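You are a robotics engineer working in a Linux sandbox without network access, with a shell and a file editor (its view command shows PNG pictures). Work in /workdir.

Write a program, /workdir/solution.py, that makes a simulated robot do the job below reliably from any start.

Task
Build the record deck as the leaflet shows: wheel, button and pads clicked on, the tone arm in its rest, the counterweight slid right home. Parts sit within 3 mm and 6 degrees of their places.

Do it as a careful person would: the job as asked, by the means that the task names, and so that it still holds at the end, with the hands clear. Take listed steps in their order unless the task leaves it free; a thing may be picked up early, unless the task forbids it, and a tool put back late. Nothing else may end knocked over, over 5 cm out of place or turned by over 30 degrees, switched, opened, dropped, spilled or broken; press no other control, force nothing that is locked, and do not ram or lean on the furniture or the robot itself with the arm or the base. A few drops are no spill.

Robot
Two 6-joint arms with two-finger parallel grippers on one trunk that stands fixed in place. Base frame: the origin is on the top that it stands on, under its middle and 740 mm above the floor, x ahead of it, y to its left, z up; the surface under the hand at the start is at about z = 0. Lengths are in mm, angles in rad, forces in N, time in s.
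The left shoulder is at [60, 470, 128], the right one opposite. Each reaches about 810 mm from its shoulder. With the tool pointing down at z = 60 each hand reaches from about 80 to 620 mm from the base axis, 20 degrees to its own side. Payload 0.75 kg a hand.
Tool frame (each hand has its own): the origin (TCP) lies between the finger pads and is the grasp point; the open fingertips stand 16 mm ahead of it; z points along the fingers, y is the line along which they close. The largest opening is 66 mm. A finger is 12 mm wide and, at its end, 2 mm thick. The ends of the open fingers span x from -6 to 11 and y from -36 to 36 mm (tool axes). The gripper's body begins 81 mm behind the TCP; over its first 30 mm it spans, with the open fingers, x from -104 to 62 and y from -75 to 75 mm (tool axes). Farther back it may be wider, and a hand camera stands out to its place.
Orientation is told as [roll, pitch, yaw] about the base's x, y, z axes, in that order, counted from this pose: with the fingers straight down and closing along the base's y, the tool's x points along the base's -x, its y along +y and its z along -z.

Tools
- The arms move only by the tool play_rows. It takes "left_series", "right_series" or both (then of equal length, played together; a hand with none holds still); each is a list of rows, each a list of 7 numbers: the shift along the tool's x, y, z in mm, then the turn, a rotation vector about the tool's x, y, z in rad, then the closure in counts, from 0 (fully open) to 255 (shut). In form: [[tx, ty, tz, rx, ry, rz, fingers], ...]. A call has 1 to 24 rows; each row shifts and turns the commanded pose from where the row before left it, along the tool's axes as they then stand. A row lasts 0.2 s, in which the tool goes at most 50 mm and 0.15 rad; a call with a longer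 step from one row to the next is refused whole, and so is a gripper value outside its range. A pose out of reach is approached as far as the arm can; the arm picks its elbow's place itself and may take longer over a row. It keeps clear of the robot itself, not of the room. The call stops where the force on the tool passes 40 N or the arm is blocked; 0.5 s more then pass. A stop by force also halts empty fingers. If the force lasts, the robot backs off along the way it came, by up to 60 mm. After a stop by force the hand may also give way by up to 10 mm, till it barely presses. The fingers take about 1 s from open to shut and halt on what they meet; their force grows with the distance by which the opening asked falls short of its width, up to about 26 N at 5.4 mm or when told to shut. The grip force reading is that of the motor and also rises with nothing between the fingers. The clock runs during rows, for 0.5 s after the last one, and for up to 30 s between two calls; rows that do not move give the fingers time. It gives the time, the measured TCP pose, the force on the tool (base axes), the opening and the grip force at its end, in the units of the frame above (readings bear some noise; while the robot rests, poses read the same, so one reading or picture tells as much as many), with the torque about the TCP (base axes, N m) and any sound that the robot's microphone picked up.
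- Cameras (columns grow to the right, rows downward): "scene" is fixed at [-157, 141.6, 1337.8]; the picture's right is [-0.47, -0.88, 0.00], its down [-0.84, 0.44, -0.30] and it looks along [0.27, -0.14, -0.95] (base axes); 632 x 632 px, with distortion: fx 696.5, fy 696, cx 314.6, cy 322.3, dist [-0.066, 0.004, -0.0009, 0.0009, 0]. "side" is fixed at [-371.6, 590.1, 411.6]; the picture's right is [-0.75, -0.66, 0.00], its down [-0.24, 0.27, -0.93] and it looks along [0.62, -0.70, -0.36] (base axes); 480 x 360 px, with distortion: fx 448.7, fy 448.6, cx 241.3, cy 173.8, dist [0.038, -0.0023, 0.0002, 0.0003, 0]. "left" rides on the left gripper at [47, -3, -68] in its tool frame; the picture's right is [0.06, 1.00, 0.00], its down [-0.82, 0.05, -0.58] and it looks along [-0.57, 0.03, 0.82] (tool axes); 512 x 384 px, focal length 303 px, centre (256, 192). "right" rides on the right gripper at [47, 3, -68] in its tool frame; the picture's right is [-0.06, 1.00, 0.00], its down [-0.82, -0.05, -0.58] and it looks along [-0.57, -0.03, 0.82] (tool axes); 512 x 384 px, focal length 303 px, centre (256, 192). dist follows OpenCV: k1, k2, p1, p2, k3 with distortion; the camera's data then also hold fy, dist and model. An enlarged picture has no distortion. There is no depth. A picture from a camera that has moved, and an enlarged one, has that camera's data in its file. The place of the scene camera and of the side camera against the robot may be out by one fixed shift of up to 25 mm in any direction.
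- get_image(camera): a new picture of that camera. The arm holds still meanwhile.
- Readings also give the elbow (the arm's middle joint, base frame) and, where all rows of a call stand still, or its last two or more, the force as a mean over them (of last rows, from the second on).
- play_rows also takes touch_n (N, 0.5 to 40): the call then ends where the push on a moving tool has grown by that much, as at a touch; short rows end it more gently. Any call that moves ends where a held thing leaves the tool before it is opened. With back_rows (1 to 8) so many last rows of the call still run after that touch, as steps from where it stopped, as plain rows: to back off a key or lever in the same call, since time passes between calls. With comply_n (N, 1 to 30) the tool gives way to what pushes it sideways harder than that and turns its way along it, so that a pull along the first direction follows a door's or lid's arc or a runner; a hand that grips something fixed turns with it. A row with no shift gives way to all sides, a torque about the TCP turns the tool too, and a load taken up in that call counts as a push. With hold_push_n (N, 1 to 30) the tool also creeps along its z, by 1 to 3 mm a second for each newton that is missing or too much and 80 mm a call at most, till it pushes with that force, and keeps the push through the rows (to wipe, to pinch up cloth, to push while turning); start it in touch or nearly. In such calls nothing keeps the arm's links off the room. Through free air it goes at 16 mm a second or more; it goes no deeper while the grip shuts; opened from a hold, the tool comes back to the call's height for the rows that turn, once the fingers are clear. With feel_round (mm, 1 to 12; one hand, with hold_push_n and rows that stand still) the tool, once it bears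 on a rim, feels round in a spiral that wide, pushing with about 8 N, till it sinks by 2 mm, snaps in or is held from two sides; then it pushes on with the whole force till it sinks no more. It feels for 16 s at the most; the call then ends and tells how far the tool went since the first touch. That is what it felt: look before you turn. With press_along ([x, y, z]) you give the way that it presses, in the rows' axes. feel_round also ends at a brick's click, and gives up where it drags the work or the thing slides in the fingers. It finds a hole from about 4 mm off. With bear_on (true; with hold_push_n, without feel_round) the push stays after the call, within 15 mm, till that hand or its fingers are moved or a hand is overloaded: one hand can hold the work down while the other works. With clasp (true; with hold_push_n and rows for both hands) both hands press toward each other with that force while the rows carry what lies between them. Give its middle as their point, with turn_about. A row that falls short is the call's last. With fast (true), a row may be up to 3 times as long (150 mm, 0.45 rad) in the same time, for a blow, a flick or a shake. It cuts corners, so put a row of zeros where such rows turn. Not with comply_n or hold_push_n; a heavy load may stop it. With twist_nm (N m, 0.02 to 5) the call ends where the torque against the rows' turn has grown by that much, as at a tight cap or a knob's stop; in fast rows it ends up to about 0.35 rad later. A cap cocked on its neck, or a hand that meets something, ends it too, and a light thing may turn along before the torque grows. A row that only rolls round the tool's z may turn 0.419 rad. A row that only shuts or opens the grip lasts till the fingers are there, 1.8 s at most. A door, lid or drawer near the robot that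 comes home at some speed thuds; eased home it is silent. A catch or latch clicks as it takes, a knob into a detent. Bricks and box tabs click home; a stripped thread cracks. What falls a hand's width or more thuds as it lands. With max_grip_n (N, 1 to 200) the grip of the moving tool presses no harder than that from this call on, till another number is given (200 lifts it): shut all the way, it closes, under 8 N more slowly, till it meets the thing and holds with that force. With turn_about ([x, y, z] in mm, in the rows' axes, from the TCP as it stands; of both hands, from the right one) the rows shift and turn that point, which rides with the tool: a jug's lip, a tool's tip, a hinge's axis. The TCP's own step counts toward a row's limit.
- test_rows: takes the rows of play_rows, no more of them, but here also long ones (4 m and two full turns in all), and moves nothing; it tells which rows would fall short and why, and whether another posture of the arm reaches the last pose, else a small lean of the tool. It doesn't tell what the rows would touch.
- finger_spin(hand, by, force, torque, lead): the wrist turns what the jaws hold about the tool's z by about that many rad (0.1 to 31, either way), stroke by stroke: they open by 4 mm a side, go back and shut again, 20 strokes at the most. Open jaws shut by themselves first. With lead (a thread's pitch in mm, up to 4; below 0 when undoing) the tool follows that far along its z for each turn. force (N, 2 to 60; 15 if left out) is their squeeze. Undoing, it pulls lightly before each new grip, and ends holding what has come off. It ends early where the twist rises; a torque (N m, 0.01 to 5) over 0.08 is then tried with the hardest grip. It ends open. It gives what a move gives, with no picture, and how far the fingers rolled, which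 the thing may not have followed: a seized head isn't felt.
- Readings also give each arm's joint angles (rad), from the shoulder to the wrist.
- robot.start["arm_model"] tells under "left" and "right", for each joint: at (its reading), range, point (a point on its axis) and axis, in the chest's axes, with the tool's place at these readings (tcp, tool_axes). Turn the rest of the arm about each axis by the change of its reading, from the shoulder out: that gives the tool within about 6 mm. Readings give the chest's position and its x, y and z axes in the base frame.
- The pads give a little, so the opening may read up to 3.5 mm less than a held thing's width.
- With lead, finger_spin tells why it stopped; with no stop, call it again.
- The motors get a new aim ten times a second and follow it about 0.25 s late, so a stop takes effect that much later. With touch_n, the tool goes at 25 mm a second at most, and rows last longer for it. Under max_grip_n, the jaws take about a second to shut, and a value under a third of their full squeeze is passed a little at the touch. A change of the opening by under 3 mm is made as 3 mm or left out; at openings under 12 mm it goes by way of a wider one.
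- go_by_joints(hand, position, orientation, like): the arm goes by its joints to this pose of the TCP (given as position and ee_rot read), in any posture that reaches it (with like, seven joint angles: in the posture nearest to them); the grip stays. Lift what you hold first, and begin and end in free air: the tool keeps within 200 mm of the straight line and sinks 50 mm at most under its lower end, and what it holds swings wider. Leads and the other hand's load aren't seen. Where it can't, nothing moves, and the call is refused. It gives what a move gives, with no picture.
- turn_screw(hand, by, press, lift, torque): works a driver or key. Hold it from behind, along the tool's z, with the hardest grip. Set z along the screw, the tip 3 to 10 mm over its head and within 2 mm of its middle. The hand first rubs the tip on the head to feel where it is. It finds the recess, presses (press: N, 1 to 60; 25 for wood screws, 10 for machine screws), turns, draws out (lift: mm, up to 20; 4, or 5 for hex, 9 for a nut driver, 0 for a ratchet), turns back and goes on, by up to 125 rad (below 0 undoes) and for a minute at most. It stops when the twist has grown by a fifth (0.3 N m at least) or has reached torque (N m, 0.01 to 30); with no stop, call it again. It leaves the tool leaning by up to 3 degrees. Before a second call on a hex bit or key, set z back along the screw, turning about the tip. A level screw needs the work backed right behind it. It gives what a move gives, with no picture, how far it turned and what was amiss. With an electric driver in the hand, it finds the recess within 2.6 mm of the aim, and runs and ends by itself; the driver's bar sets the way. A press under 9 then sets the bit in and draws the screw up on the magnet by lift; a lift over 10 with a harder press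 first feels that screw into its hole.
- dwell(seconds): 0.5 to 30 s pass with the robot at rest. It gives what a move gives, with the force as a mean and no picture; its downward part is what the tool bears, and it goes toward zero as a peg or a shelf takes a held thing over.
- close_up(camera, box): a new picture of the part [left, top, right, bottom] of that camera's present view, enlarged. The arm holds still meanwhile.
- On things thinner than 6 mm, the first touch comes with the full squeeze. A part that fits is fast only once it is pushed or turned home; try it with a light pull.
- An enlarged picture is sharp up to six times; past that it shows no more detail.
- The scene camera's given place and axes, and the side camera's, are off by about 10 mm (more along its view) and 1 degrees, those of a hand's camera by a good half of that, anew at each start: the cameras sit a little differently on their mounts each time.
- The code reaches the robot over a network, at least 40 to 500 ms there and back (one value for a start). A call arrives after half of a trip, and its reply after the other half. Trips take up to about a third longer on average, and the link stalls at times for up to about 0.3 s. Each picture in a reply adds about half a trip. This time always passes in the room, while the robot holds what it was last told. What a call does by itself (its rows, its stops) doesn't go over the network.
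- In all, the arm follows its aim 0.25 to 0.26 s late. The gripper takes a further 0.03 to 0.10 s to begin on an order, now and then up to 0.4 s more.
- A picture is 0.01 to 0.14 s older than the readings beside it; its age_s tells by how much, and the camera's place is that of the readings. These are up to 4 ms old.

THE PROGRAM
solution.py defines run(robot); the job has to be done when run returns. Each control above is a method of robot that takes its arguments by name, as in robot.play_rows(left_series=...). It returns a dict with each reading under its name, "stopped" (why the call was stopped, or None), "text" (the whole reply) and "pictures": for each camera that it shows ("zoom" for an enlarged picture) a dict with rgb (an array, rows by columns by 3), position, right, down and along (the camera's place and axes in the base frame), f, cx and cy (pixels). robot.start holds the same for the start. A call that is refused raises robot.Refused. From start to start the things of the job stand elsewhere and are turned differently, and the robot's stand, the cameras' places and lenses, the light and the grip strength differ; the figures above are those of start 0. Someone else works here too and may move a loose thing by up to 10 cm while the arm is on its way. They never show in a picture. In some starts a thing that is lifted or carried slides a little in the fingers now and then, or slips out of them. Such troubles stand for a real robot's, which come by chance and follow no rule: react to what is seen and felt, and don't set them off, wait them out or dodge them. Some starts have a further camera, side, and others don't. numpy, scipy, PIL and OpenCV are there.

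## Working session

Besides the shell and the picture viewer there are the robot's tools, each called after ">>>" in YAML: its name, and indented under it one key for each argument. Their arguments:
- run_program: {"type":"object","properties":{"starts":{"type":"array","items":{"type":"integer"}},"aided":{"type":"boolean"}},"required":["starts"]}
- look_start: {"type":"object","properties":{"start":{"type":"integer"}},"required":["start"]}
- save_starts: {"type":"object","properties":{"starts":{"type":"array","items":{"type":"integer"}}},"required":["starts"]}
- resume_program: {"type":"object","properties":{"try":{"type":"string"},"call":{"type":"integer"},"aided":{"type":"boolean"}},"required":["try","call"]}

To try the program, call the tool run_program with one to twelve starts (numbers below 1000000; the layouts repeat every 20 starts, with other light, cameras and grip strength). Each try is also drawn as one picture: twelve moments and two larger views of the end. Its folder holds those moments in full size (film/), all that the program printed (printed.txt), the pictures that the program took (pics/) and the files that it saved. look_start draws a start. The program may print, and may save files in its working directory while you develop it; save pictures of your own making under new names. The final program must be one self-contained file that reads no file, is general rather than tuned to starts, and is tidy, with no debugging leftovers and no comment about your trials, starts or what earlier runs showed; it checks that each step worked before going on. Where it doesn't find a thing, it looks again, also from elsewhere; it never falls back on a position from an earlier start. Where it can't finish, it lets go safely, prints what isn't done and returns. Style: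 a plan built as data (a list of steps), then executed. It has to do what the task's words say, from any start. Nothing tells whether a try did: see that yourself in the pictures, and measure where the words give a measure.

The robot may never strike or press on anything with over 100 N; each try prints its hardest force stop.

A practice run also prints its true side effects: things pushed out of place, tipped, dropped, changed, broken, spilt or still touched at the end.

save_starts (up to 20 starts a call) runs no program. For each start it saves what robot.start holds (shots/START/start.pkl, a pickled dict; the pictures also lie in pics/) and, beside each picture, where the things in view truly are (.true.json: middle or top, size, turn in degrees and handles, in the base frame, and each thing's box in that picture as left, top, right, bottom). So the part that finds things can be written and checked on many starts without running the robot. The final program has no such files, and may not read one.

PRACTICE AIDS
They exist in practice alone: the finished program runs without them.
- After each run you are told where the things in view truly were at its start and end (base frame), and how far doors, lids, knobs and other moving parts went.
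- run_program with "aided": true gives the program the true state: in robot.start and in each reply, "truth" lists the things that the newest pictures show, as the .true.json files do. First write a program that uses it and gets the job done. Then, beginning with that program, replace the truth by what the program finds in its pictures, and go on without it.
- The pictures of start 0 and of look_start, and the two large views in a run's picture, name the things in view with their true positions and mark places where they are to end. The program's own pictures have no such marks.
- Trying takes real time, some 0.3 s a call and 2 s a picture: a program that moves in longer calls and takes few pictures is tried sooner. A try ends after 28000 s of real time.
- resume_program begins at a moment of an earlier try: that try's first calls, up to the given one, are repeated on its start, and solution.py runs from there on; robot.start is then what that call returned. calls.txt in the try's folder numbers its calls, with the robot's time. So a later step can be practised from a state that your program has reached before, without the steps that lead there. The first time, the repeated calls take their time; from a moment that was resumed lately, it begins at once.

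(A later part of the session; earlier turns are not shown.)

```bash
cd /workdir && cat src/30_views.py src/50_parts.py
```

```text
# ---------------------------------------------------------------- pictures and edge fitting

class View:
    """One undistorted picture with the pose of its camera (x right, y down, z along)."""

    def __init__(self, picture, camera=None):
        self.rgb = np.asarray(picture["rgb"], np.float32)
        self.f, self.centre = float(picture["f"]), np.array([picture["cx"], picture["cy"]]) - 0.5
        axes = Rotation.from_matrix(np.c_[picture["right"], picture["down"], picture["along"]]).as_matrix()
        self.told = pose(picture["position"], axes)
        self.camera = self.told if camera is None else camera
        self.size = np.array(self.rgb.shape[1::-1])
        self.covered = np.zeros(self.rgb.shape[:2], np.uint8)
        self.blurs = {}

    @property
    def eye(self):
        return self.camera[:3, 3]

    def pixels(self, points):
        p = apply(inv(self.camera), points)
        return self.centre + self.f * p[..., :2] / np.maximum(p[..., 2:], 1.0)

    def on_level(self, pixels, z):
        """Where the rays through some pixels meet the level z."""
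        flat = (np.asarray(pixels, float) - self.centre) / self.f
        rays = np.concatenate([flat, np.ones_like(flat[..., :1])], axis=-1) @ self.camera[:3, :3].T
        return self.eye + rays * (z - self.eye[2]) / rays[..., 2:]

    def shows(self, pixels, margin=2):
        inside = ((pixels > margin) & (pixels < self.size - 1 - margin)).all(axis=-1)
        at = np.clip(np.round(pixels), 0, self.size - 1).astype(int)
        return inside & (self.covered[at[..., 1], at[..., 0]] == 0)

    def cover(self, shape, T):
        """Marks the part of the picture that a shape (with a little margin) fills."""
        for solid in shape.solids:
            for corners in solid.pieces():
                hull = cv2.convexHull(np.round(np.clip(self.pixels(apply(T, corners)), -9999, 9999)).astype(np.int32))
                cv2.fillConvexPoly(self.covered, hull, 1)
                cv2.polylines(self.covered, [hull], True, 1, max(1, round(self.f / 50)))

    def box_round(self, pixels):
        """A box for an enlarged picture that holds these pixels."""
        low, high = np.clip(pixels.min(axis=0), 0, self.size), np.clip(pixels.max(axis=0), 0, self.size)
        size = self.size * np.clip(((high - low) / self.size).max(), 1 / 6, 1)
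        corner = np.clip((low + high - size) / 2, 0, self.size - size)
        return [int(round(v)) for v in (*corner, *(corner + size))]

    def colours(self, pixels, blur=0.8):
        if blur not in self.blurs:
            self.blurs[blur] = cv2.GaussianBlur(self.rgb, (0, 0), blur)
        grid = np.asarray(pixels, np.float32).reshape(len(pixels), -1, 2)
        found = cv2.remap(self.blurs[blur], grid, None, cv2.INTER_LINEAR, borderMode=cv2.BORDER_REPLICATE)
        return found.reshape(*np.shape(pixels)[:-1], 3)

    def trace(self, points, tangents):
        """Pixels and unit normals of edge points, and which of them the picture shows."""
        pixels = self.pixels(points)
        along = self.pixels(points + 0.05 * tangents) - pixels
        scale = 0.05 * self.f / np.linalg.norm(points - self.eye, axis=1)
        keep = self.shows(pixels) & (np.linalg.norm(along, axis=1) > 0.2 * scale)
        return pixels, unit(along)[:, ::-1] * (1, -1), keep

    def slopes(self, pixels, normals, reach):
        """Offsets along each normal, and the edge strength (0 to 1) at each of them."""
        pitch = max(0.5, reach / 16)
        blur = 0.8 if pitch < 1 else 1.5 if pitch < 2 else 3.0
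        offsets = np.arange(-round(reach / pitch) - 2, round(reach / pitch) + 3) * pitch
        line = pixels[:, None] + offsets[:, None] * normals[:, None]
        side = normals[:, None, ::-1] * (2 * blur, -2 * blur)
        colour = sum(self.colours(line + k * side, blur) for k in (-1, 0, 1)) / 3
        slope = np.linalg.norm(colour[:, 2:] - colour[:, :-2], axis=2) * blur / (2 * pitch)
        slope *= self.shows(line[:, 1:-1], 1)
        return offsets[1:-1], slope


def edge_peaks(view, pixels, normals, reach):
    """The places (sub-pixel) and strengths of the edges that cross each normal."""
    offsets, slope = view.slopes(pixels, normals, reach)
    left, mid, right = slope[:, :-2], slope[:, 1:-1], slope[:, 2:]
    peak = (mid >= left) & (mid > right) & (left > 0) & (right > 0)
    shift = 0.5 * (left - right) / np.minimum(left - 2 * mid + right, -1e-6)
    places = offsets[1:-1] + np.where(peak, shift, 0) * (offsets[1] - offsets[0])
    strength = np.maximum(mid - 1.0, 0)
    return places, np.where(peak, strength / (strength + 6.0), 0)


def edge_rows(view, points, normals, about):
    """How the pixels of points move along their normals under a step about a point."""
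    p = apply(inv(view.camera), points)
    pull = np.c_[normals, -(normals * p[:, :2]).sum(axis=1) / p[:, 2]] * view.f / p[:, 2:]
    pull = pull @ view.camera[:3, :3].T
    return np.c_[pull, np.cross(points - about, pull)]


def seen_edges(shape, T, view, step, hidden=None):
    points, tangents = shape.outline(apply(inv(T), view.eye), step)
    points, tangents = apply(T, points), tangents @ T[:3, :3].T
    pixels, normals, keep = view.trace(points, tangents)
    if hidden is not None and keep.any():
        keep[keep] = ~hidden(points[keep], view.eye)
    return points[keep], tangents[keep], pixels[keep], normals[keep]


Fit = collections.namedtuple("Fit", "T support evidence information")


def fit(shape, T, views, slack, reach, step=1.0, hidden=None, about=None):
    """Moves a shape from pose T onto the edges in some views.

    slack is the 6 x 6 covariance of the step (shift, turn about the point `about`), and
    reach is how far off, in mm, the edges may lie at first. Gives the pose, the edges' mean support
    (0 to 1), the length of those that are seen less of those that are missed, and the information
    matrix that they gave. Edges that lie in the dark aren't missed.
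    """
    start, stiffness = T, np.linalg.inv(slack)
    centre = apply(inv(T), T[:3, 3] if about is None else about)
    finest = min(norm(T[:3, 3] - v.eye) / v.f for v in views)
    rounds = max(2, int(math.log(max(reach / (2.5 * finest), 1)) / math.log(1.7)) + 3)
    for level in range(rounds):
        about, measured, light = apply(T, centre), [], []
        for view in views:
            points, _, pixels, normals = seen_edges(shape, T, view, step, hidden)
            if len(points) < 6:
                continue
            width = max(2.5, reach / 1.7 ** level * view.f / np.median(np.linalg.norm(points - view.eye, axis=1)))
            measured.append((edge_rows(view, points, normals, about), width,
                             *edge_peaks(view, pixels, normals, 1.5 * width)))
            light.append(view.colours(pixels, 3.0).max(axis=1))
        if not measured:
            return Fit(start, 0.0, 0.0, np.zeros((6, 6)))
        drift = np.r_[about - apply(start, centre), turn_of(T[:3, :3] @ start[:3, :3].T)]
        move = np.zeros(6)
        for spread in (0.6, 0.5, 0.4, 0.33):
            information, gain, scores = np.zeros((6, 6)), np.zeros(6), []
            for rows, width, places, strength in measured:
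                sigma = spread * width
                weight = strength * np.exp(-0.5 * ((places - (rows @ move)[:, None]) / sigma) ** 2)
                scores.append(weight.max(axis=1))
                total = weight.sum(axis=1)
                target = (weight * places).sum(axis=1) / (total + 1e-9)
                trust = scores[-1] / (scores[-1] + 0.25) / (4 * sigma ** 2)
                information += rows.T @ (rows * trust[:, None])
                gain += rows.T @ (trust * target)
            move = np.linalg.solve(information + stiffness, gain - stiffness @ drift)
        T, scores = nudged(T, move, about), np.concatenate(scores)
    lit = np.maximum(np.clip((np.concatenate(light) - 15) / 30, 0.05, 1), scores)
    return Fit(T, float(scores.sum() / lit.sum()), step * float((scores - 0.25 * lit).sum()), information)


def spread(shift, tilt, spin=None, axis=Z, rise=None):
    """A covariance for a step: shift in mm (rise: along the axis), tilt and spin about the axis in rad."""
    along = np.outer(axis, axis)
    across = np.eye(3) - along
    C = np.zeros((6, 6))
    C[:3, :3] = shift ** 2 * across + (shift if rise is None else rise) ** 2 * along
    C[3:, 3:] = tilt ** 2 * across + (tilt if spin is None else spin) ** 2 * along
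    return C


class EdgeMap:
    """Edge strength by direction, in a shrunk picture."""

    BINS, UNSEEN = 12, 0.2

    def __init__(self, view, shrink):
        self.view, self.shrink = view, min(1.0, shrink)
        size = np.round(view.size * self.shrink).astype(int)
        self.factor = size / view.size
        small = cv2.GaussianBlur(cv2.resize(view.rgb, size, interpolation=cv2.INTER_AREA), (0, 0), 0.7)
        gx, gy = (cv2.Scharr(small, cv2.CV_32F, *d) / 32 for d in ((1, 0), (0, 1)))
        xx, yy, xy = (gx * gx).sum(axis=2), (gy * gy).sum(axis=2), (gx * gy).sum(axis=2)
        slope, direction = np.sqrt(xx + yy), 0.5 * np.arctan2(2 * xy, xx - yy)
        slope = np.maximum(slope - np.maximum(1.0, 0.6 * cv2.blur(slope, (7, 7))), 0)
        covered = cv2.resize(view.covered.astype(np.float32), size, interpolation=cv2.INTER_AREA) > 0.3
        self.strength = np.where(covered, 0, slope / (slope + 3.0))
        maps = []
        for k in range(self.BINS):
            fitting = (self.strength * np.cos(direction - k * math.pi / self.BINS) ** 8).astype(np.float32)
            fitting = cv2.GaussianBlur(cv2.dilate(fitting, np.ones((2, 2))), (0, 0), 0.7)
            maps.append(np.maximum(fitting, self.UNSEEN * covered))
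        self.maps, self.windows = np.round(255 * np.array(maps)).astype(np.uint8), {}

    def match(self, points, tangents, reach):
        """For each of some outlines: its best support, and the shift within reach (pixels) that gives it."""
        r = max(1, int(reach * self.shrink))
        if r not in self.windows:
            padded = np.pad(self.maps, ((0, 0), (2 * r, 2 * r), (2 * r, 2 * r)), constant_values=255 * self.UNSEEN)
            self.windows[r] = np.lib.stride_tricks.sliding_window_view(padded, (2 * r + 1, 2 * r + 1), axis=(1, 2))
        pixels, normals, _ = self.view.trace(points.reshape(-1, 3), tangents.reshape(-1, 3))
        bins = np.round(np.arctan2(normals[:, 1], normals[:, 0]) / math.pi * self.BINS).astype(int) % self.BINS
        last = np.array(self.windows[r].shape[2:0:-1]) - 1
        x, y = np.clip(np.round((pixels + 0.5) * self.factor) + r, 0, last).astype(int).T
        total = self.windows[r][bins, y, x].reshape(*points.shape[:2], -1).sum(axis=1, dtype=np.uint32)
        y, x = np.divmod(total.argmax(axis=1), 2 * r + 1)
        return total.max(axis=1) / (255 * points.shape[1]), np.c_[x - r, y - r] / self.factor


def outlines(shape, poses, view, step, hidden=None):
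    """The points and the tangents of a shape's seen edges at some poses, equally many for each."""
    edges = [seen_edges(shape, T, view, step, hidden)[:2] for T in poses]
    count = max(6, max(len(points) for points, _ in edges))
    return np.stack([np.array(edge)[:, np.arange(count) * len(edge[0]) // count] if len(edge[0])
                     else np.broadcast_to(view.eye, (2, count, 3)) for edge in edges], axis=1)


def slide(shape, poses, view, reach, step=1.5, hidden=None):
    """The best of some poses, once each is shifted across the view by up to reach mm to where the edges match."""
    scale = view.f / apply(inv(view.camera), apply(poses[0], shape.corners.mean(axis=0)))[2]
    supports, shifts = EdgeMap(view, 1.5 / step / scale).match(*outlines(shape, poses, view, step, hidden), reach * scale)
    return shifted(poses[supports.argmax()], view.camera[:3, :2] @ shifts[supports.argmax()] / scale)


def level_with(other, T, view):
    """Pose T, shifted along the line of sight to the height of another."""
    return pose(view.on_level(view.pixels(T[:3, 3]), other[2, 3]), T[:3, :3])


def top_view(views, low, high, scale):
    """Pictures from one place, pieced together as if the camera had looked straight down on a part of the table."""
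    eye, size = views[0].eye, np.round(np.subtract(high, low) * scale).astype(int)
    cy, cx = (high - eye[:2]) * scale
    top = View(dict(rgb=np.zeros((*size, 3)), f=scale * eye[2], cx=cx, cy=cy, position=eye, right=-Y, down=-X, along=-Z))
    points = top.on_level(np.dstack(np.meshgrid(*map(np.arange, top.size))), 0)
    total = np.zeros(size, np.float32)
    for view in views:
        pixels = view.pixels(points).astype(np.float32)
        inner = cv2.distanceTransform(np.pad(1 - view.covered[2:-2, 2:-2], 2), cv2.DIST_L1, 3)
        weight = cv2.remap(inner, pixels, None, cv2.INTER_LINEAR)
        top.rgb += weight[..., None] * cv2.remap(view.rgb, pixels, None, cv2.INTER_LINEAR)
        total += weight
    top.rgb /= np.maximum(total, 1e-6)[..., None]
    top.covered = cv2.dilate((total < 1).astype(np.uint8), np.ones((7, 7)))
    return top
# ---------------------------------------------------------------- the kit and the gripper

def turned(*sections, start=0.0, low=0.0, high=0.0, **more):
    """A stack of cylinders, each given as (radius, top z), with chamfers at its low and high end."""
    profile = []
    for radius, top in sections:
        profile += [(radius, start), (radius, top)]
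        start = top
    if low:
        r, z = profile[0]
        profile[:1] = [(r - low, z), (r, z + low)]
    if high:
        r, z = profile[-1]
        profile[-1:] = [(r, z - high), (r - high, z)]
    return Lathe(profile, **more)


def ring(radius, x, y):
    return Lathe([(radius, 0)] * 2, place=pose((x, y, 0)))


def pad_shape(width):
    """A rubber pad, squashed to a width."""
    return Shape(turned((11, 12.1), high=1.5, rims=[(3.2, 0)], place=np.diag([1, min(1, width / 22), 1, 1]), paint="red"))


BEARING_AT, PILLAR_AT, REST_AT = (0, 35), (45, -95), (-35, -95)
WHEEL_AT, BUTTON_AT = (71.6, 106.7), (-79.15, -56)
DECK_HEIGHT = 38.0
THIRDS = [pose(rotation=turn(Z * k * 120 * DEG)) for k in range(3)]

PLINTH = Shape(block((-100, -135, -22), (100, 135, 0), paint="walnut"),
               ring(8.5, *BEARING_AT), ring(6.1, *PILLAR_AT), ring(5.14, *REST_AT),
               *[turned((9, 2.6), (3, 14), high=1.2, place=pose((*at, 0))) for at in (WHEEL_AT, BUTTON_AT)])
BEARING = Shape(turned((7.9, 22), (12, 31), low=0.8, rims=[(5.35, 31), (4.2, 29.8), (4.2, 0)], bore=4.1, paint="brass"))
SPINDLE = Shape(turned((4, 31), (10, 39), (3.5, 73), low=0.8, high=1.7, paint="steel"))
WHEEL = Shape(turned((7, 16), rims=[(3.2, 0)], paint="brass"), turned((11.5, 30), start=16, high=0.8, paint="black"))
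BUTTON = Shape(turned((13, 17), high=1.5, rims=[(3.2, 0)], paint="cream"))
PLATTER = Shape(turned((88, 13.8), rims=[(76.7, 0), (76.7, 13.8)], bore=76.65, paint="steel"),
                turned((17, 14), rims=[(3.6, 14)], bore=3.55, paint="steel"),
                *[block((14, -7.5, 0), (77.5, 7.5, 13.8), place=third, paint="steel") for third in THIRDS],
                *[turned((3, 21), start=13.8, high=1, place=third @ pose((56, 0, 0))) for third in THIRDS])
PAD = pad_shape(22)
REST = Shape(turned((5, 21), (8, 56), low=0.8, paint="grey"), block((-4, -8.5, 56), (4, 8.5, 63.6), paint="grey"),
             block((-4, -8.5, 63.6), (4, -5, 72), paint="grey"), block((-4, 5, 63.6), (4, 8.5, 72), paint="grey"))
PILLAR = Shape(turned((5.9, 22), (12, 28), (9, 60), low=1, paint="black"), turned((3, 72), start=60, high=1.5))
TONE_ARM = Shape(turned((11, 20), high=1.5, paint="steel"),
                 turned((4, 34), start=9, place=pose((0, 0, 8), swing(Z, X)), paint="steel"),
                 turned((3.5, 116), start=9, place=pose((0, 0, 8), swing(Z, -X)), paint="steel"),
                 block((-142, -7.8, 8), (-114.2, 7.8, 12), paint="black"), block((-140, -5, -3), (-122, 5, 8)))
WEIGHT = Shape(turned((11.4, 12), rims=[(5.2, 0), (4.2, 1), (5.2, 12), (4.2, 11)], bore=4.1, paint="brass"))

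BOARD = block((-140, -110, 0), (140, 110, 8), paint="pine")
LEFT_BOARD = Shape(BOARD, turned((15, 20), start=8, place=pose((40, 0, 0))))
RIGHT_BOARD = Shape(BOARD, *[turned((r, top), start=8, rims=[(r - 5.3, top)], bore=r - 5.4, place=pose((x, 75, 0)))
                             for x, r, top in ((-100, 14, 18), (-35, 10, 24), (30, 12, 22), (95, 11, 22))],
                    turned((8, 22), start=8, place=pose((60, -65, 0))), block((-25, -75, 8), (-15, -55, 26)),
                    *[block((-25, y, 26), (-15, y + 5, 33)) for y in (-75, -60)],
                    *[block((63, y - 2, 8), (87, y + 2, 11)) for y in (17, -7)])
POST = Shape(turned((52, 15), (34, 600)))
ARM_BASE = Shape(turned((105, 25), (78, 175)))


class Ramp(Prism):
    """A prism that rises along x; its pieces are slices, so that a relief shows the slope."""

    def pieces(self):
        front, back = self.corners[[0, 1, 4, 5]], self.corners[[2, 3, 6, 7]]
        cuts = np.linspace(front, back, 33)
        return (np.vstack(pair) for pair in zip(cuts, cuts[1:]))


LEAFLET = Shape(Ramp([(x, y, z + lift) for lift in (-3, 0) for x, z in ((-97, 5), (87, 265)) for y in (-210, 210)]))


class FingerEnd(Prism):
    """The last stretch of a finger, whose upper border is no edge."""

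    def outline(self, eye, step):
        points, tangents = super().outline(eye, step)
        real = points[:, 2] > self.corners[0, 2] + 0.1
        return points[real], tangents[real]


def finger_pair(kind, opening, upper, lower):
    """Two mirrored prisms between sections given as (z, inner x from, to, inner y, outer x from, to, outer y)."""
    return [kind([(x, side * (opening / 2 + y), z) for z, x0, x1, inner, u0, u1, outer in (upper, lower)
                  for x, y in ((x0, inner), (u0, outer), (x1, inner), (u1, outer))]) for side in (-1, 1)]


FINGER_TIP = (14.8, -1.5, 8.9, 0, -1.5, 8.9, 0.5)
FINGER_WAIST = (-8, -10.5, 16, 2.6, -9, 13.6, 10.3)
FINGER_ROOT = (-52, -29, 30, 6, -25, 26, 28)


def finger_ends(opening):
    return Shape(*finger_pair(FingerEnd, opening, FINGER_WAIST, FINGER_TIP))


@functools.lru_cache(64)
def fingers(opening):
    return Shape(*finger_pair(Prism, opening, FINGER_WAIST, FINGER_TIP),
                 *finger_pair(Prism, opening, FINGER_ROOT, FINGER_WAIST))


PALM_BOXES = np.array([[(-29, -75, -100), (29, 75, -56)], [(-104, -22, -138), (-25, 22, -92)],
                       [(25, -12, -93), (65, 12, -68)], [(-28, -35, -215), (28, 35, -100)]])
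PALM = Shape(*[block(low, high) for low, high in PALM_BOXES])
```

```bash
cd /workdir && cat src/55_bench.py src/60_hand.py
```

```text
# ---------------------------------------------------------------- what stands on the bench

class Thing:
    def __init__(self, name, shape, T):
        self.name, self.shape, self.T = name, shape, T

    @property
    def corners(self):
        return apply(self.T, self.shape.corners)


def around(points, margin):
    return (np.reshape(points, (-1, 1, 3)) + margin * np.vstack([np.eye(3), -np.eye(3)])).reshape(-1, 3)


def hidden_by(things):
    """A test of which points these things hide from an eye."""
    def hidden(points, eye):
        found = np.zeros(len(points), bool)
        rays = unit(eye - points)
        for thing in things:
            corners = thing.corners
            middle, radius = corners.mean(axis=0), norm(np.ptp(corners, axis=0)) / 2
            ahead = ((middle - points) * rays).sum(axis=1)
            near = (np.linalg.norm(np.cross(middle - points, rays), axis=1) < radius) & (ahead > -radius) & ~found
            if near.any():
                starts = points + rays * np.maximum(ahead - radius, 0)[:, None]
                found[near] = thing.shape.hides(apply(inv(thing.T), starts[near]), apply(inv(thing.T), eye),
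                                                max(1, radius / 45))
        return found
    return hidden


class Relief:
    """How high things stand over each square millimetre of the table, widened by some margins."""

    CORNER, SIZE = np.array([-150, -750]), np.array([950, 1500])
    MARGINS = (2, 4, 7, 11, 18)

    def __init__(self, things):
        pieces = [apply(t.T, corners) for t in things for solid in t.shape.solids for corners in solid.pieces()]
        height = np.zeros(self.SIZE[::-1], np.uint16)
        for corners in sorted(pieces, key=lambda c: c[:, 2].max()):
            hull = cv2.convexHull(np.round(corners[:, :2] - self.CORNER).astype(np.int32))
            cv2.fillConvexPoly(height, hull, max(0, round(corners[:, 2].max())))
        self.maps = {m: cv2.dilate(height, cv2.getStructuringElement(cv2.MORPH_ELLIPSE, (2 * m + 1, 2 * m + 1)))
                     for m in self.MARGINS}

    def floor(self):
        """The height of what is broad enough to lie on."""
        return cv2.erode(cv2.morphologyEx(self.maps[2], cv2.MORPH_OPEN, np.ones((41, 41))), np.ones((9, 9)))

    def under(self, points, margin):
        x, y = np.clip(np.round(points[:, :2] - self.CORNER).astype(int), 0, self.SIZE - 1).T
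        return (self.maps[margin] if margin else self.floor)[y, x].astype(float)

    def gap(self, points, margin):
        """The least height of some points over what lies within a margin of them."""
        return float((points[:, 2] - self.under(points, margin)).min())

    def room(self, points, gap=1.0):
        """The widest margin that the points keep."""
        kept = 0
        for margin in self.MARGINS:
            if self.gap(points, margin) < gap:
                break
            kept = margin
        return kept


class Bench(dict):
    """The things on the table by their names, and the steps by which some are seated on others."""

    def __init__(self):
        super().__init__()
        self.seated = {}

    def add(self, name, shape, T):
        self[name] = Thing(name, shape, T)

    def others(self, *things):
        return [thing for thing in self.values() if thing not in things]

    def relief(self, *without, beside=()):
        return Relief([*self.others(*without), *beside])

    def home(self, name):
        """Where a seated thing belongs."""
        return self[self.seated[name].onto].T @ self.seated[name].seat

    def place(self, name, T):
        """Notes where a thing is; what is seated on it goes along."""
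        change, self[name].T = T @ inv(self[name].T), T
        for step in self.seated.values():
            if step.onto == name:
                self.place(step.part, change @ self[step.part].T)


@functools.lru_cache(None)
def gripper_points(opening):
    ends, roots = fingers(opening).solids[:2], fingers(opening).solids[2:]
    palm = [points + 3 * normals for points, normals in (solid.skin(12) for solid in PALM.solids)]
    return np.vstack([s.skin(3.5)[0] for s in ends] + [s.skin(9)[0] for s in roots] + palm)


def link_points(hand, q):
    """Points round the forearm and the wrist."""
    places = chain(hand, q)[0]
    line = np.vstack([np.linspace(places[2], places[4], 12), np.linspace(places[4], places[5], 5)[:2]])
    return (line[:, None] + 36 * np.array([X, -X, Y, -Y, -Z])).reshape(-1, 3)
# ---------------------------------------------------------------- one arm with its gripper and camera

# What an arm's readings don't tell: six joint offsets, a step of the camera's mount, a step of the arm's base.
FLAW_SPREAD = np.r_[np.array([0.5, 0.4, 0.4, 2, 2, 2]) * DEG, 6, 6, 6, np.full(3, 0.6 * DEG),
                    5, 4, 1.5, np.array([0.3, 0.4, 0.1]) * DEG]
FULL_OPENING = 66.0
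SHAKE = 1.3
LEVELS = (0, 70, 100, 130, 170, 220, 290)
DRAWN_IN = np.array([-22, 100, 0, 102, 0]) * DEG


class Setback(Exception):
    """Something went otherwise than planned."""


def closure_for(opening):
    return int(np.clip(round(255 * (1 - opening / FULL_OPENING)), 0, 255))


class Hand:
    """Poses are true ones, in the base frame, unless they are called told (as the motors read them)."""

    def __init__(self, robot, name):
        self.robot, self.name = robot, name
        self.flaws = np.zeros(len(FLAW_SPREAD))
        self.note(robot.start)
        self.told_mount = inv(self.told) @ View(robot.start["pictures"][name]).told
        self.aim, self.closure, self.trim = self.told, 0, np.zeros(6)
        self.load, self.load_pose, self.heard_click = None, None, False

    def note(self, reply):
        self.reply = reply
        self.told = told_pose(reply, self.name)
        self.q = joints_at(self.name, self.told, told_joints(reply, self.name))
        self.opening = reply[self.name + "_gripper_width"]
        return reply

    def tool_at(self, q, flaws=None):
        flaws = self.flaws if flaws is None else flaws
        return nudged(chain(self.name, q + flaws[:6])[2], flaws[12:], SHOULDER[self.name])

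    def mount(self, flaws=None):
        return self.told_mount @ nudged(np.eye(4), (self.flaws if flaws is None else flaws)[6:12])

    @property
    def tool(self):
        return self.tool_at(self.q)

    @property
    def held(self):
        """The pose of the load."""
        return self.tool @ self.load_pose

    def postures(self, T):
        """The joint readings at which the tool truly is at T."""
        base = nudged(np.eye(4), self.flaws[12:], SHOULDER[self.name])
        return [q - self.flaws[:6] for q in postures(self.name, inv(base) @ T)]

    def joints_for(self, T, near):
        return min(self.postures(T) or [near], key=lambda q: norm(q - near))

    def posture(self, T, near=None):
        """A sound posture for T (if given, close to another), or None."""
        sound = [q for q in self.postures(T) if joint_room(q) > 4 * DEG and abs(q[4]) > 10 * DEG and q[2] > 24 * DEG
                 and (near is None or (abs(q - near).max() < 50 * DEG and q[4] * near[4] > 0))]
        return min(sound, key=lambda q: abs(q[3]) + 0.4 * abs(q[5]), default=None)

    def body(self, opening=None):
        """Points on the gripper and on what it holds, in the tool's frame."""
        points = gripper_points(round(self.opening if opening is None else opening))
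        return points if self.load is None else np.vstack([points, apply(self.load_pose, self.load.shape.corners)])

    def as_things(self, q):
        """The gripper and the arm's links in a posture, with room round them."""
        places = chain(self.name, q)[0][[1, 2, 4, 5]]
        links = [block((-55, -55, -30), (55, 55, norm(end - start)), place=pose(start, swing(Z, end - start)))
                 for start, end in zip(places, places[1:])]
        gripper = Shape(*fingers(0).solids, *[block(low - 20, high + 20) for low, high in PALM_BOXES])
        return [Thing("gripper", gripper, self.tool_at(q)), Thing("arm", Shape(*links), np.eye(4))]

    def raised(self, q, level):
        """A posture like q in which the hand is above a level, drawn in if the arm would be too short."""
        T = self.tool_at(q)
        rise = level - apply(T, self.body())[:, 2].min()
        inward = unit((SHOULDER[self.name] - chain(self.name, q)[0][4]) * (1, 1, 0))
        for draw in (0, 0.2, -0.2, 0.4, 0.7, -0.5, 1.0):
            higher = q if rise < 1 else self.posture(shifted(T, rise * (Z + draw * inward)), q)
            if higher is not None:
                return higher
        return None

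    def is_clear(self, start, end, relief, margin, gap):
        """Whether the joints' straight way between two postures keeps clear of things."""
        body = self.body()
        return all(relief.gap(np.vstack([apply(self.tool_at(q), body), link_points(self.name, q)]), margin) > gap
                   for q in np.linspace(start, end, 2 + int(abs(end - start).max() / (2 * DEG))))

    def exits(self, q, relief, gap):
        """The postures to which the hand can rise from q, by their levels."""
        raised = {level: self.raised(q, level) for level in LEVELS}
        return {level: up for level, up in raised.items() if up is not None and self.is_clear(q, up, relief, 2, gap)}

    def route(self, goal, relief):
        """Postures that lead over everything from above the hand to above a goal, with the arm drawn in if need be."""
        ups, overs = self.exits(self.q, relief, -4), self.exits(goal, relief, 0)
        first, last = (np.r_[q[0], DRAWN_IN] for q in (self.q, goal))
        for margin in (18, 7, 2):
            is_free = functools.partial(self.is_clear, relief=relief, margin=margin, gap=22)
            for level in LEVELS:
                if level in ups and level in overs and is_free(ups[level], overs[level]):
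                    return [ups[level], overs[level]]
            up = next((q for q in ups.values() if is_free(q, first)), None)
            over = next((q for q in overs.values() if is_free(last, q)), None)
            if up is not None and over is not None and is_free(first, last):
                return [up, first, last, over]
        raise Setback(f"the {self.name} arm has no clear way")

    def transit(self, goal, relief):
        """Goes to a posture: straight up, over everything by the joints, and straight down."""
        up, *onward = self.route(goal, relief)
        if up is not self.q:
            self.move((self.tool_at(up), 120))
        for q in onward:
            self.travel(q)
        if onward[-1] is not goal:
            self.move((self.tool_at(goal), 100))

    def travel(self, q):
        """Goes by the joints to these readings, by halves where the robot finds the way too roundabout."""
        middle, half = slack_band(self.name, q)
        ahead = q + middle + half * np.clip((q - self.q) / FRICTION, -1, 1)
        aim = chain(self.name, ahead)[2]
        try:
            reply = self.robot.go_by_joints(
                hand=self.name, position=aim[:3, 3].tolist(),
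                orientation=Rotation.from_matrix(aim[:3, :3] @ TOOL_DOWN).as_euler("xyz").tolist(),
                like=np.insert(ahead * joint_signs(self.name), 2, 0).tolist())
        except self.robot.Refused as why:
            if abs(q - self.q).max() < 20 * DEG:
                raise Setback(f"the {self.name} arm won't go there ({why})")
            self.travel((self.q + q) / 2)
            self.travel(q)
        else:
            self.arrive(reply, aim)

    def anchor(self):
        """Tells the arm to stay where it is, whatever it was aiming at."""
        self.travel(self.q)

    def play(self, aims, **options):
        """Plays rows through some aims for the joints."""
        rows, ends = [], [self.aim]
        for aim in aims:
            way = difference(chain(self.name, aim)[2], ends[-1])
            start, count = ends[-1], 1 + int(max(norm(way[:3]) / 48, norm(way[3:]) / 0.14))
            for k in range(count):
                step = inv(ends[-1]) @ nudged(start, way * (k + 1) / count)
                shift, spin = step[:3, 3].round(1), turn_of(step).round(4)
                rows.append([*shift.tolist(), *spin.tolist(), self.closure])
                ends.append(ends[-1] @ pose(shift, turn(spin)))
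        for first in range(0, len(rows), 24):
            reply = self.robot.play_rows(**{self.name + "_series": rows[first:first + 24]}, **options)
            self.arrive(reply, ends[min(first + 24, len(rows))])

    def arrive(self, reply, aim):
        self.note(reply)
        self.aim = self.told if reply["stopped"] else aim
        self.heard_click |= bool(re.search("heard.*(snap|click)", reply["text"]))
        if reply["stopped"] or "out of reach" in reply["text"]:
            raise Setback(reply["stopped"] or f"the {self.name} arm fell short")

    def move(self, *legs, loose=(), **options):
        """Goes straight from pose to pose; each leg is (pose, speed in mm a second).

        Each joint is led by what its friction will hold back, but the loose ones are shaken
        instead, so that they give way to the least push.
        """
        start, path = self.tool, [self.q]
        for end, speed in legs:
            way = difference(end, start)
            count = 1 + int(max(norm(way[:3]) / (0.2 * speed), norm(way[3:]) / 0.12))
            for k in range(count):
                path.append(self.joints_for(nudged(start, way * (k + 1) / count), path[-1]))
            start = end
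        aims = []
        for k in [*range(1, len(path)), len(path) - 1]:
            middle, half = slack_band(self.name, path[k])
            ways = np.clip((path[min(k + 1, len(path) - 1)] - path[max(k - 2, 0)]) / (0.25 * FRICTION), -1, 1)
            ways[list(loose)] = SHAKE * (-1) ** len(aims)
            aims.append(path[k] + middle + self.trim + half * ways)
        self.play(aims + [path[-1] + middle + self.trim], **options)

    def levers(self, point):
        """How a point that rides with the tool moves, and how the tool turns, with each joint."""
        J = jacobian(self.name, self.q)
        return np.vstack([J[:3] + np.cross(J[3:].T, point - self.tool[:3, 3]).T, J[3:]])

    def light_joints(self, axis):
        return steering(jacobian(self.name, self.q), axis)[0]

    def ease(self, change, loose, rows=6, bend=0.0):
        """Changes the posture by a little while the loose joints are shaken free of their friction."""
        middle, half = slack_band(self.name, self.q)
        change = change * min(1.0, 3 * DEG / (abs(change).max() + 1e-9))
        ways, rest = np.sign(change), self.q + middle + self.trim + bend
        aims = []
        for k in range(rows):
            ways[loose] = SHAKE * (-1) ** k
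            aims.append(rest + change * min(1, (k + 1) / (rows - 3)) + half * ways)
        self.play(aims + [rest + change])

    def bend_for(self, force, point):
        """How far the joints' aims have to lead for the tool to put a force on a point."""
        return 1e-3 * (force @ self.levers(point)[:3]) / STIFFNESS

    def stiffen(self, force):
        """Takes up the joints' slack, so that the fingertips stand still against a push."""
        middle, half = slack_band(self.name, self.q)
        self.play([self.q + middle + np.clip(self.bend_for(force, self.tool[:3, 3]), -0.8 * half, 0.8 * half)])

    def correction(self, rider, goal, with_turn, driving=True):
        """The change of a few joints that takes a frame riding with the tool to a goal: two light ones steer it,
        one may drive it along the goal's z axis, and the last may turn it about that axis."""
        light, now = self.light_joints(goal[:3, 2]), self.tool @ rider
        to_goal = np.kron(np.eye(2), goal[:3, :3].T)
        levers, way = to_goal @ self.levers(now[:3, 3]), to_goal @ difference(goal, now)
        drive = min((j for j in range(5) if j not in light),
                    key=lambda j: norm(np.linalg.solve(levers[:3, [*light, j]] + 1e-6 * np.eye(3), Z)))
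        joints, rows = light + [drive] * driving + [5] * with_turn, [0, 1] + [2] * driving + [5] * with_turn
        change = np.zeros(6)
        change[joints] = np.linalg.solve(levers[np.ix_(rows, joints)], way[rows])
        return change, light + [5] * with_turn

    def miss(self, rider, goal):
        """Where a frame riding with the tool stands against a goal, in the goal's axes."""
        return difference(inv(goal) @ self.tool @ rider, np.eye(4))

    def settle(self, rider, goal, with_turn=False):
        """Lines a riding frame up with a goal's z axis, and learns by how much the light joints fall short."""
        for _ in range(6):
            change, light = self.correction(rider, goal, with_turn, driving=False)
            wanted = self.q + change
            self.ease(change, light)
            self.trim[light] = np.clip(self.trim + 0.6 * (wanted - self.q), -DEG, DEG)[light]
            miss = self.miss(rider, goal)
            if norm(miss[:2]) < 0.4 and not (with_turn and abs(miss[5]) > 0.3 * DEG):
                return

    def drive(self, rider, goal, most, with_turn=False):
        """Drives a riding frame down a goal's z axis in short strokes, pressing harder while it lags.

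        Ends at the goal, at a click, or where the most force gets it no farther; gives the way that is left.
        """
        force, stroke = 0.0, 3.0
        left = self.miss(rider, goal)[2]
        while left > 0.3 and not self.heard_click:
            stroke = min(stroke, left + 1)
            try:
                self.ease(*self.correction(rider, goal @ pose((left - stroke) * Z), with_turn),
                          bend=self.bend_for(-force * goal[:3, 2], (self.tool @ rider)[:3, 3]))
            except Setback as why:
                if "force" not in str(why):
                    raise
                break
            gained, left = left - self.miss(rider, goal)[2], self.miss(rider, goal)[2]
            if gained < 0.5 and force >= most:
                break
            lag = 1 - gained / stroke
            force = float(np.clip(force + (5 * lag if lag > 0.3 or lag < 0 else 0), 0, most))
            stroke = 3.0 if lag > 0.3 or force else 6.0
        return left

    def set_opening(self, opening, **options):
        self.closure = closure_for(opening)
        self.play([self.q + slack_band(self.name, self.q)[0] + self.trim], **options)

    def viewpoint(self, point, yaw, lean, distance):
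        """The tool's pose at which the camera looks at a point; yaw counts from the arm's own direction."""
        x, y, _ = point - SHOULDER[self.name]
        R = turn(Z * (math.atan2(y, x) + yaw)) @ turn(-Y * lean) @ TOOL_DOWN
        return pose(point - R @ apply(self.mount(), distance * Z), R)

    def view_of(self, picture):
        view = View(picture)
        view.q = joints_at(self.name, view.told @ inv(self.told_mount), self.q)
        return self.orient(view)

    def orient(self, view):
        """Sets a view's camera, and marks the fingers in it, by the flaws as they are now known."""
        view.tool = self.tool_at(view.q)
        view.camera = view.tool @ self.mount()
        view.covered[:] = 0
        view.cover(fingers(self.opening), view.tool)
        return view

    def outlook(self):
        """A view in the tool's frame that marks what the fingers and the load hide from the camera."""
        view = View(self.robot.start["pictures"][self.name], self.mount())
        view.cover(fingers(self.opening), np.eye(4))
        if self.load:
            view.cover(self.load.shape, self.load_pose)
        return view

    def look(self, points=None):
        """The camera's whole picture, or an enlarged one of the part that holds some points."""
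        if points is None:
            return self.view_of(self.robot.get_image(camera=self.name)["pictures"][self.name])
        whole = self.outlook()
        box = whole.box_round(whole.pixels(apply(inv(self.tool), points)))
        return self.view_of(self.robot.close_up(camera=self.name, box=box)["pictures"]["zoom"])
```

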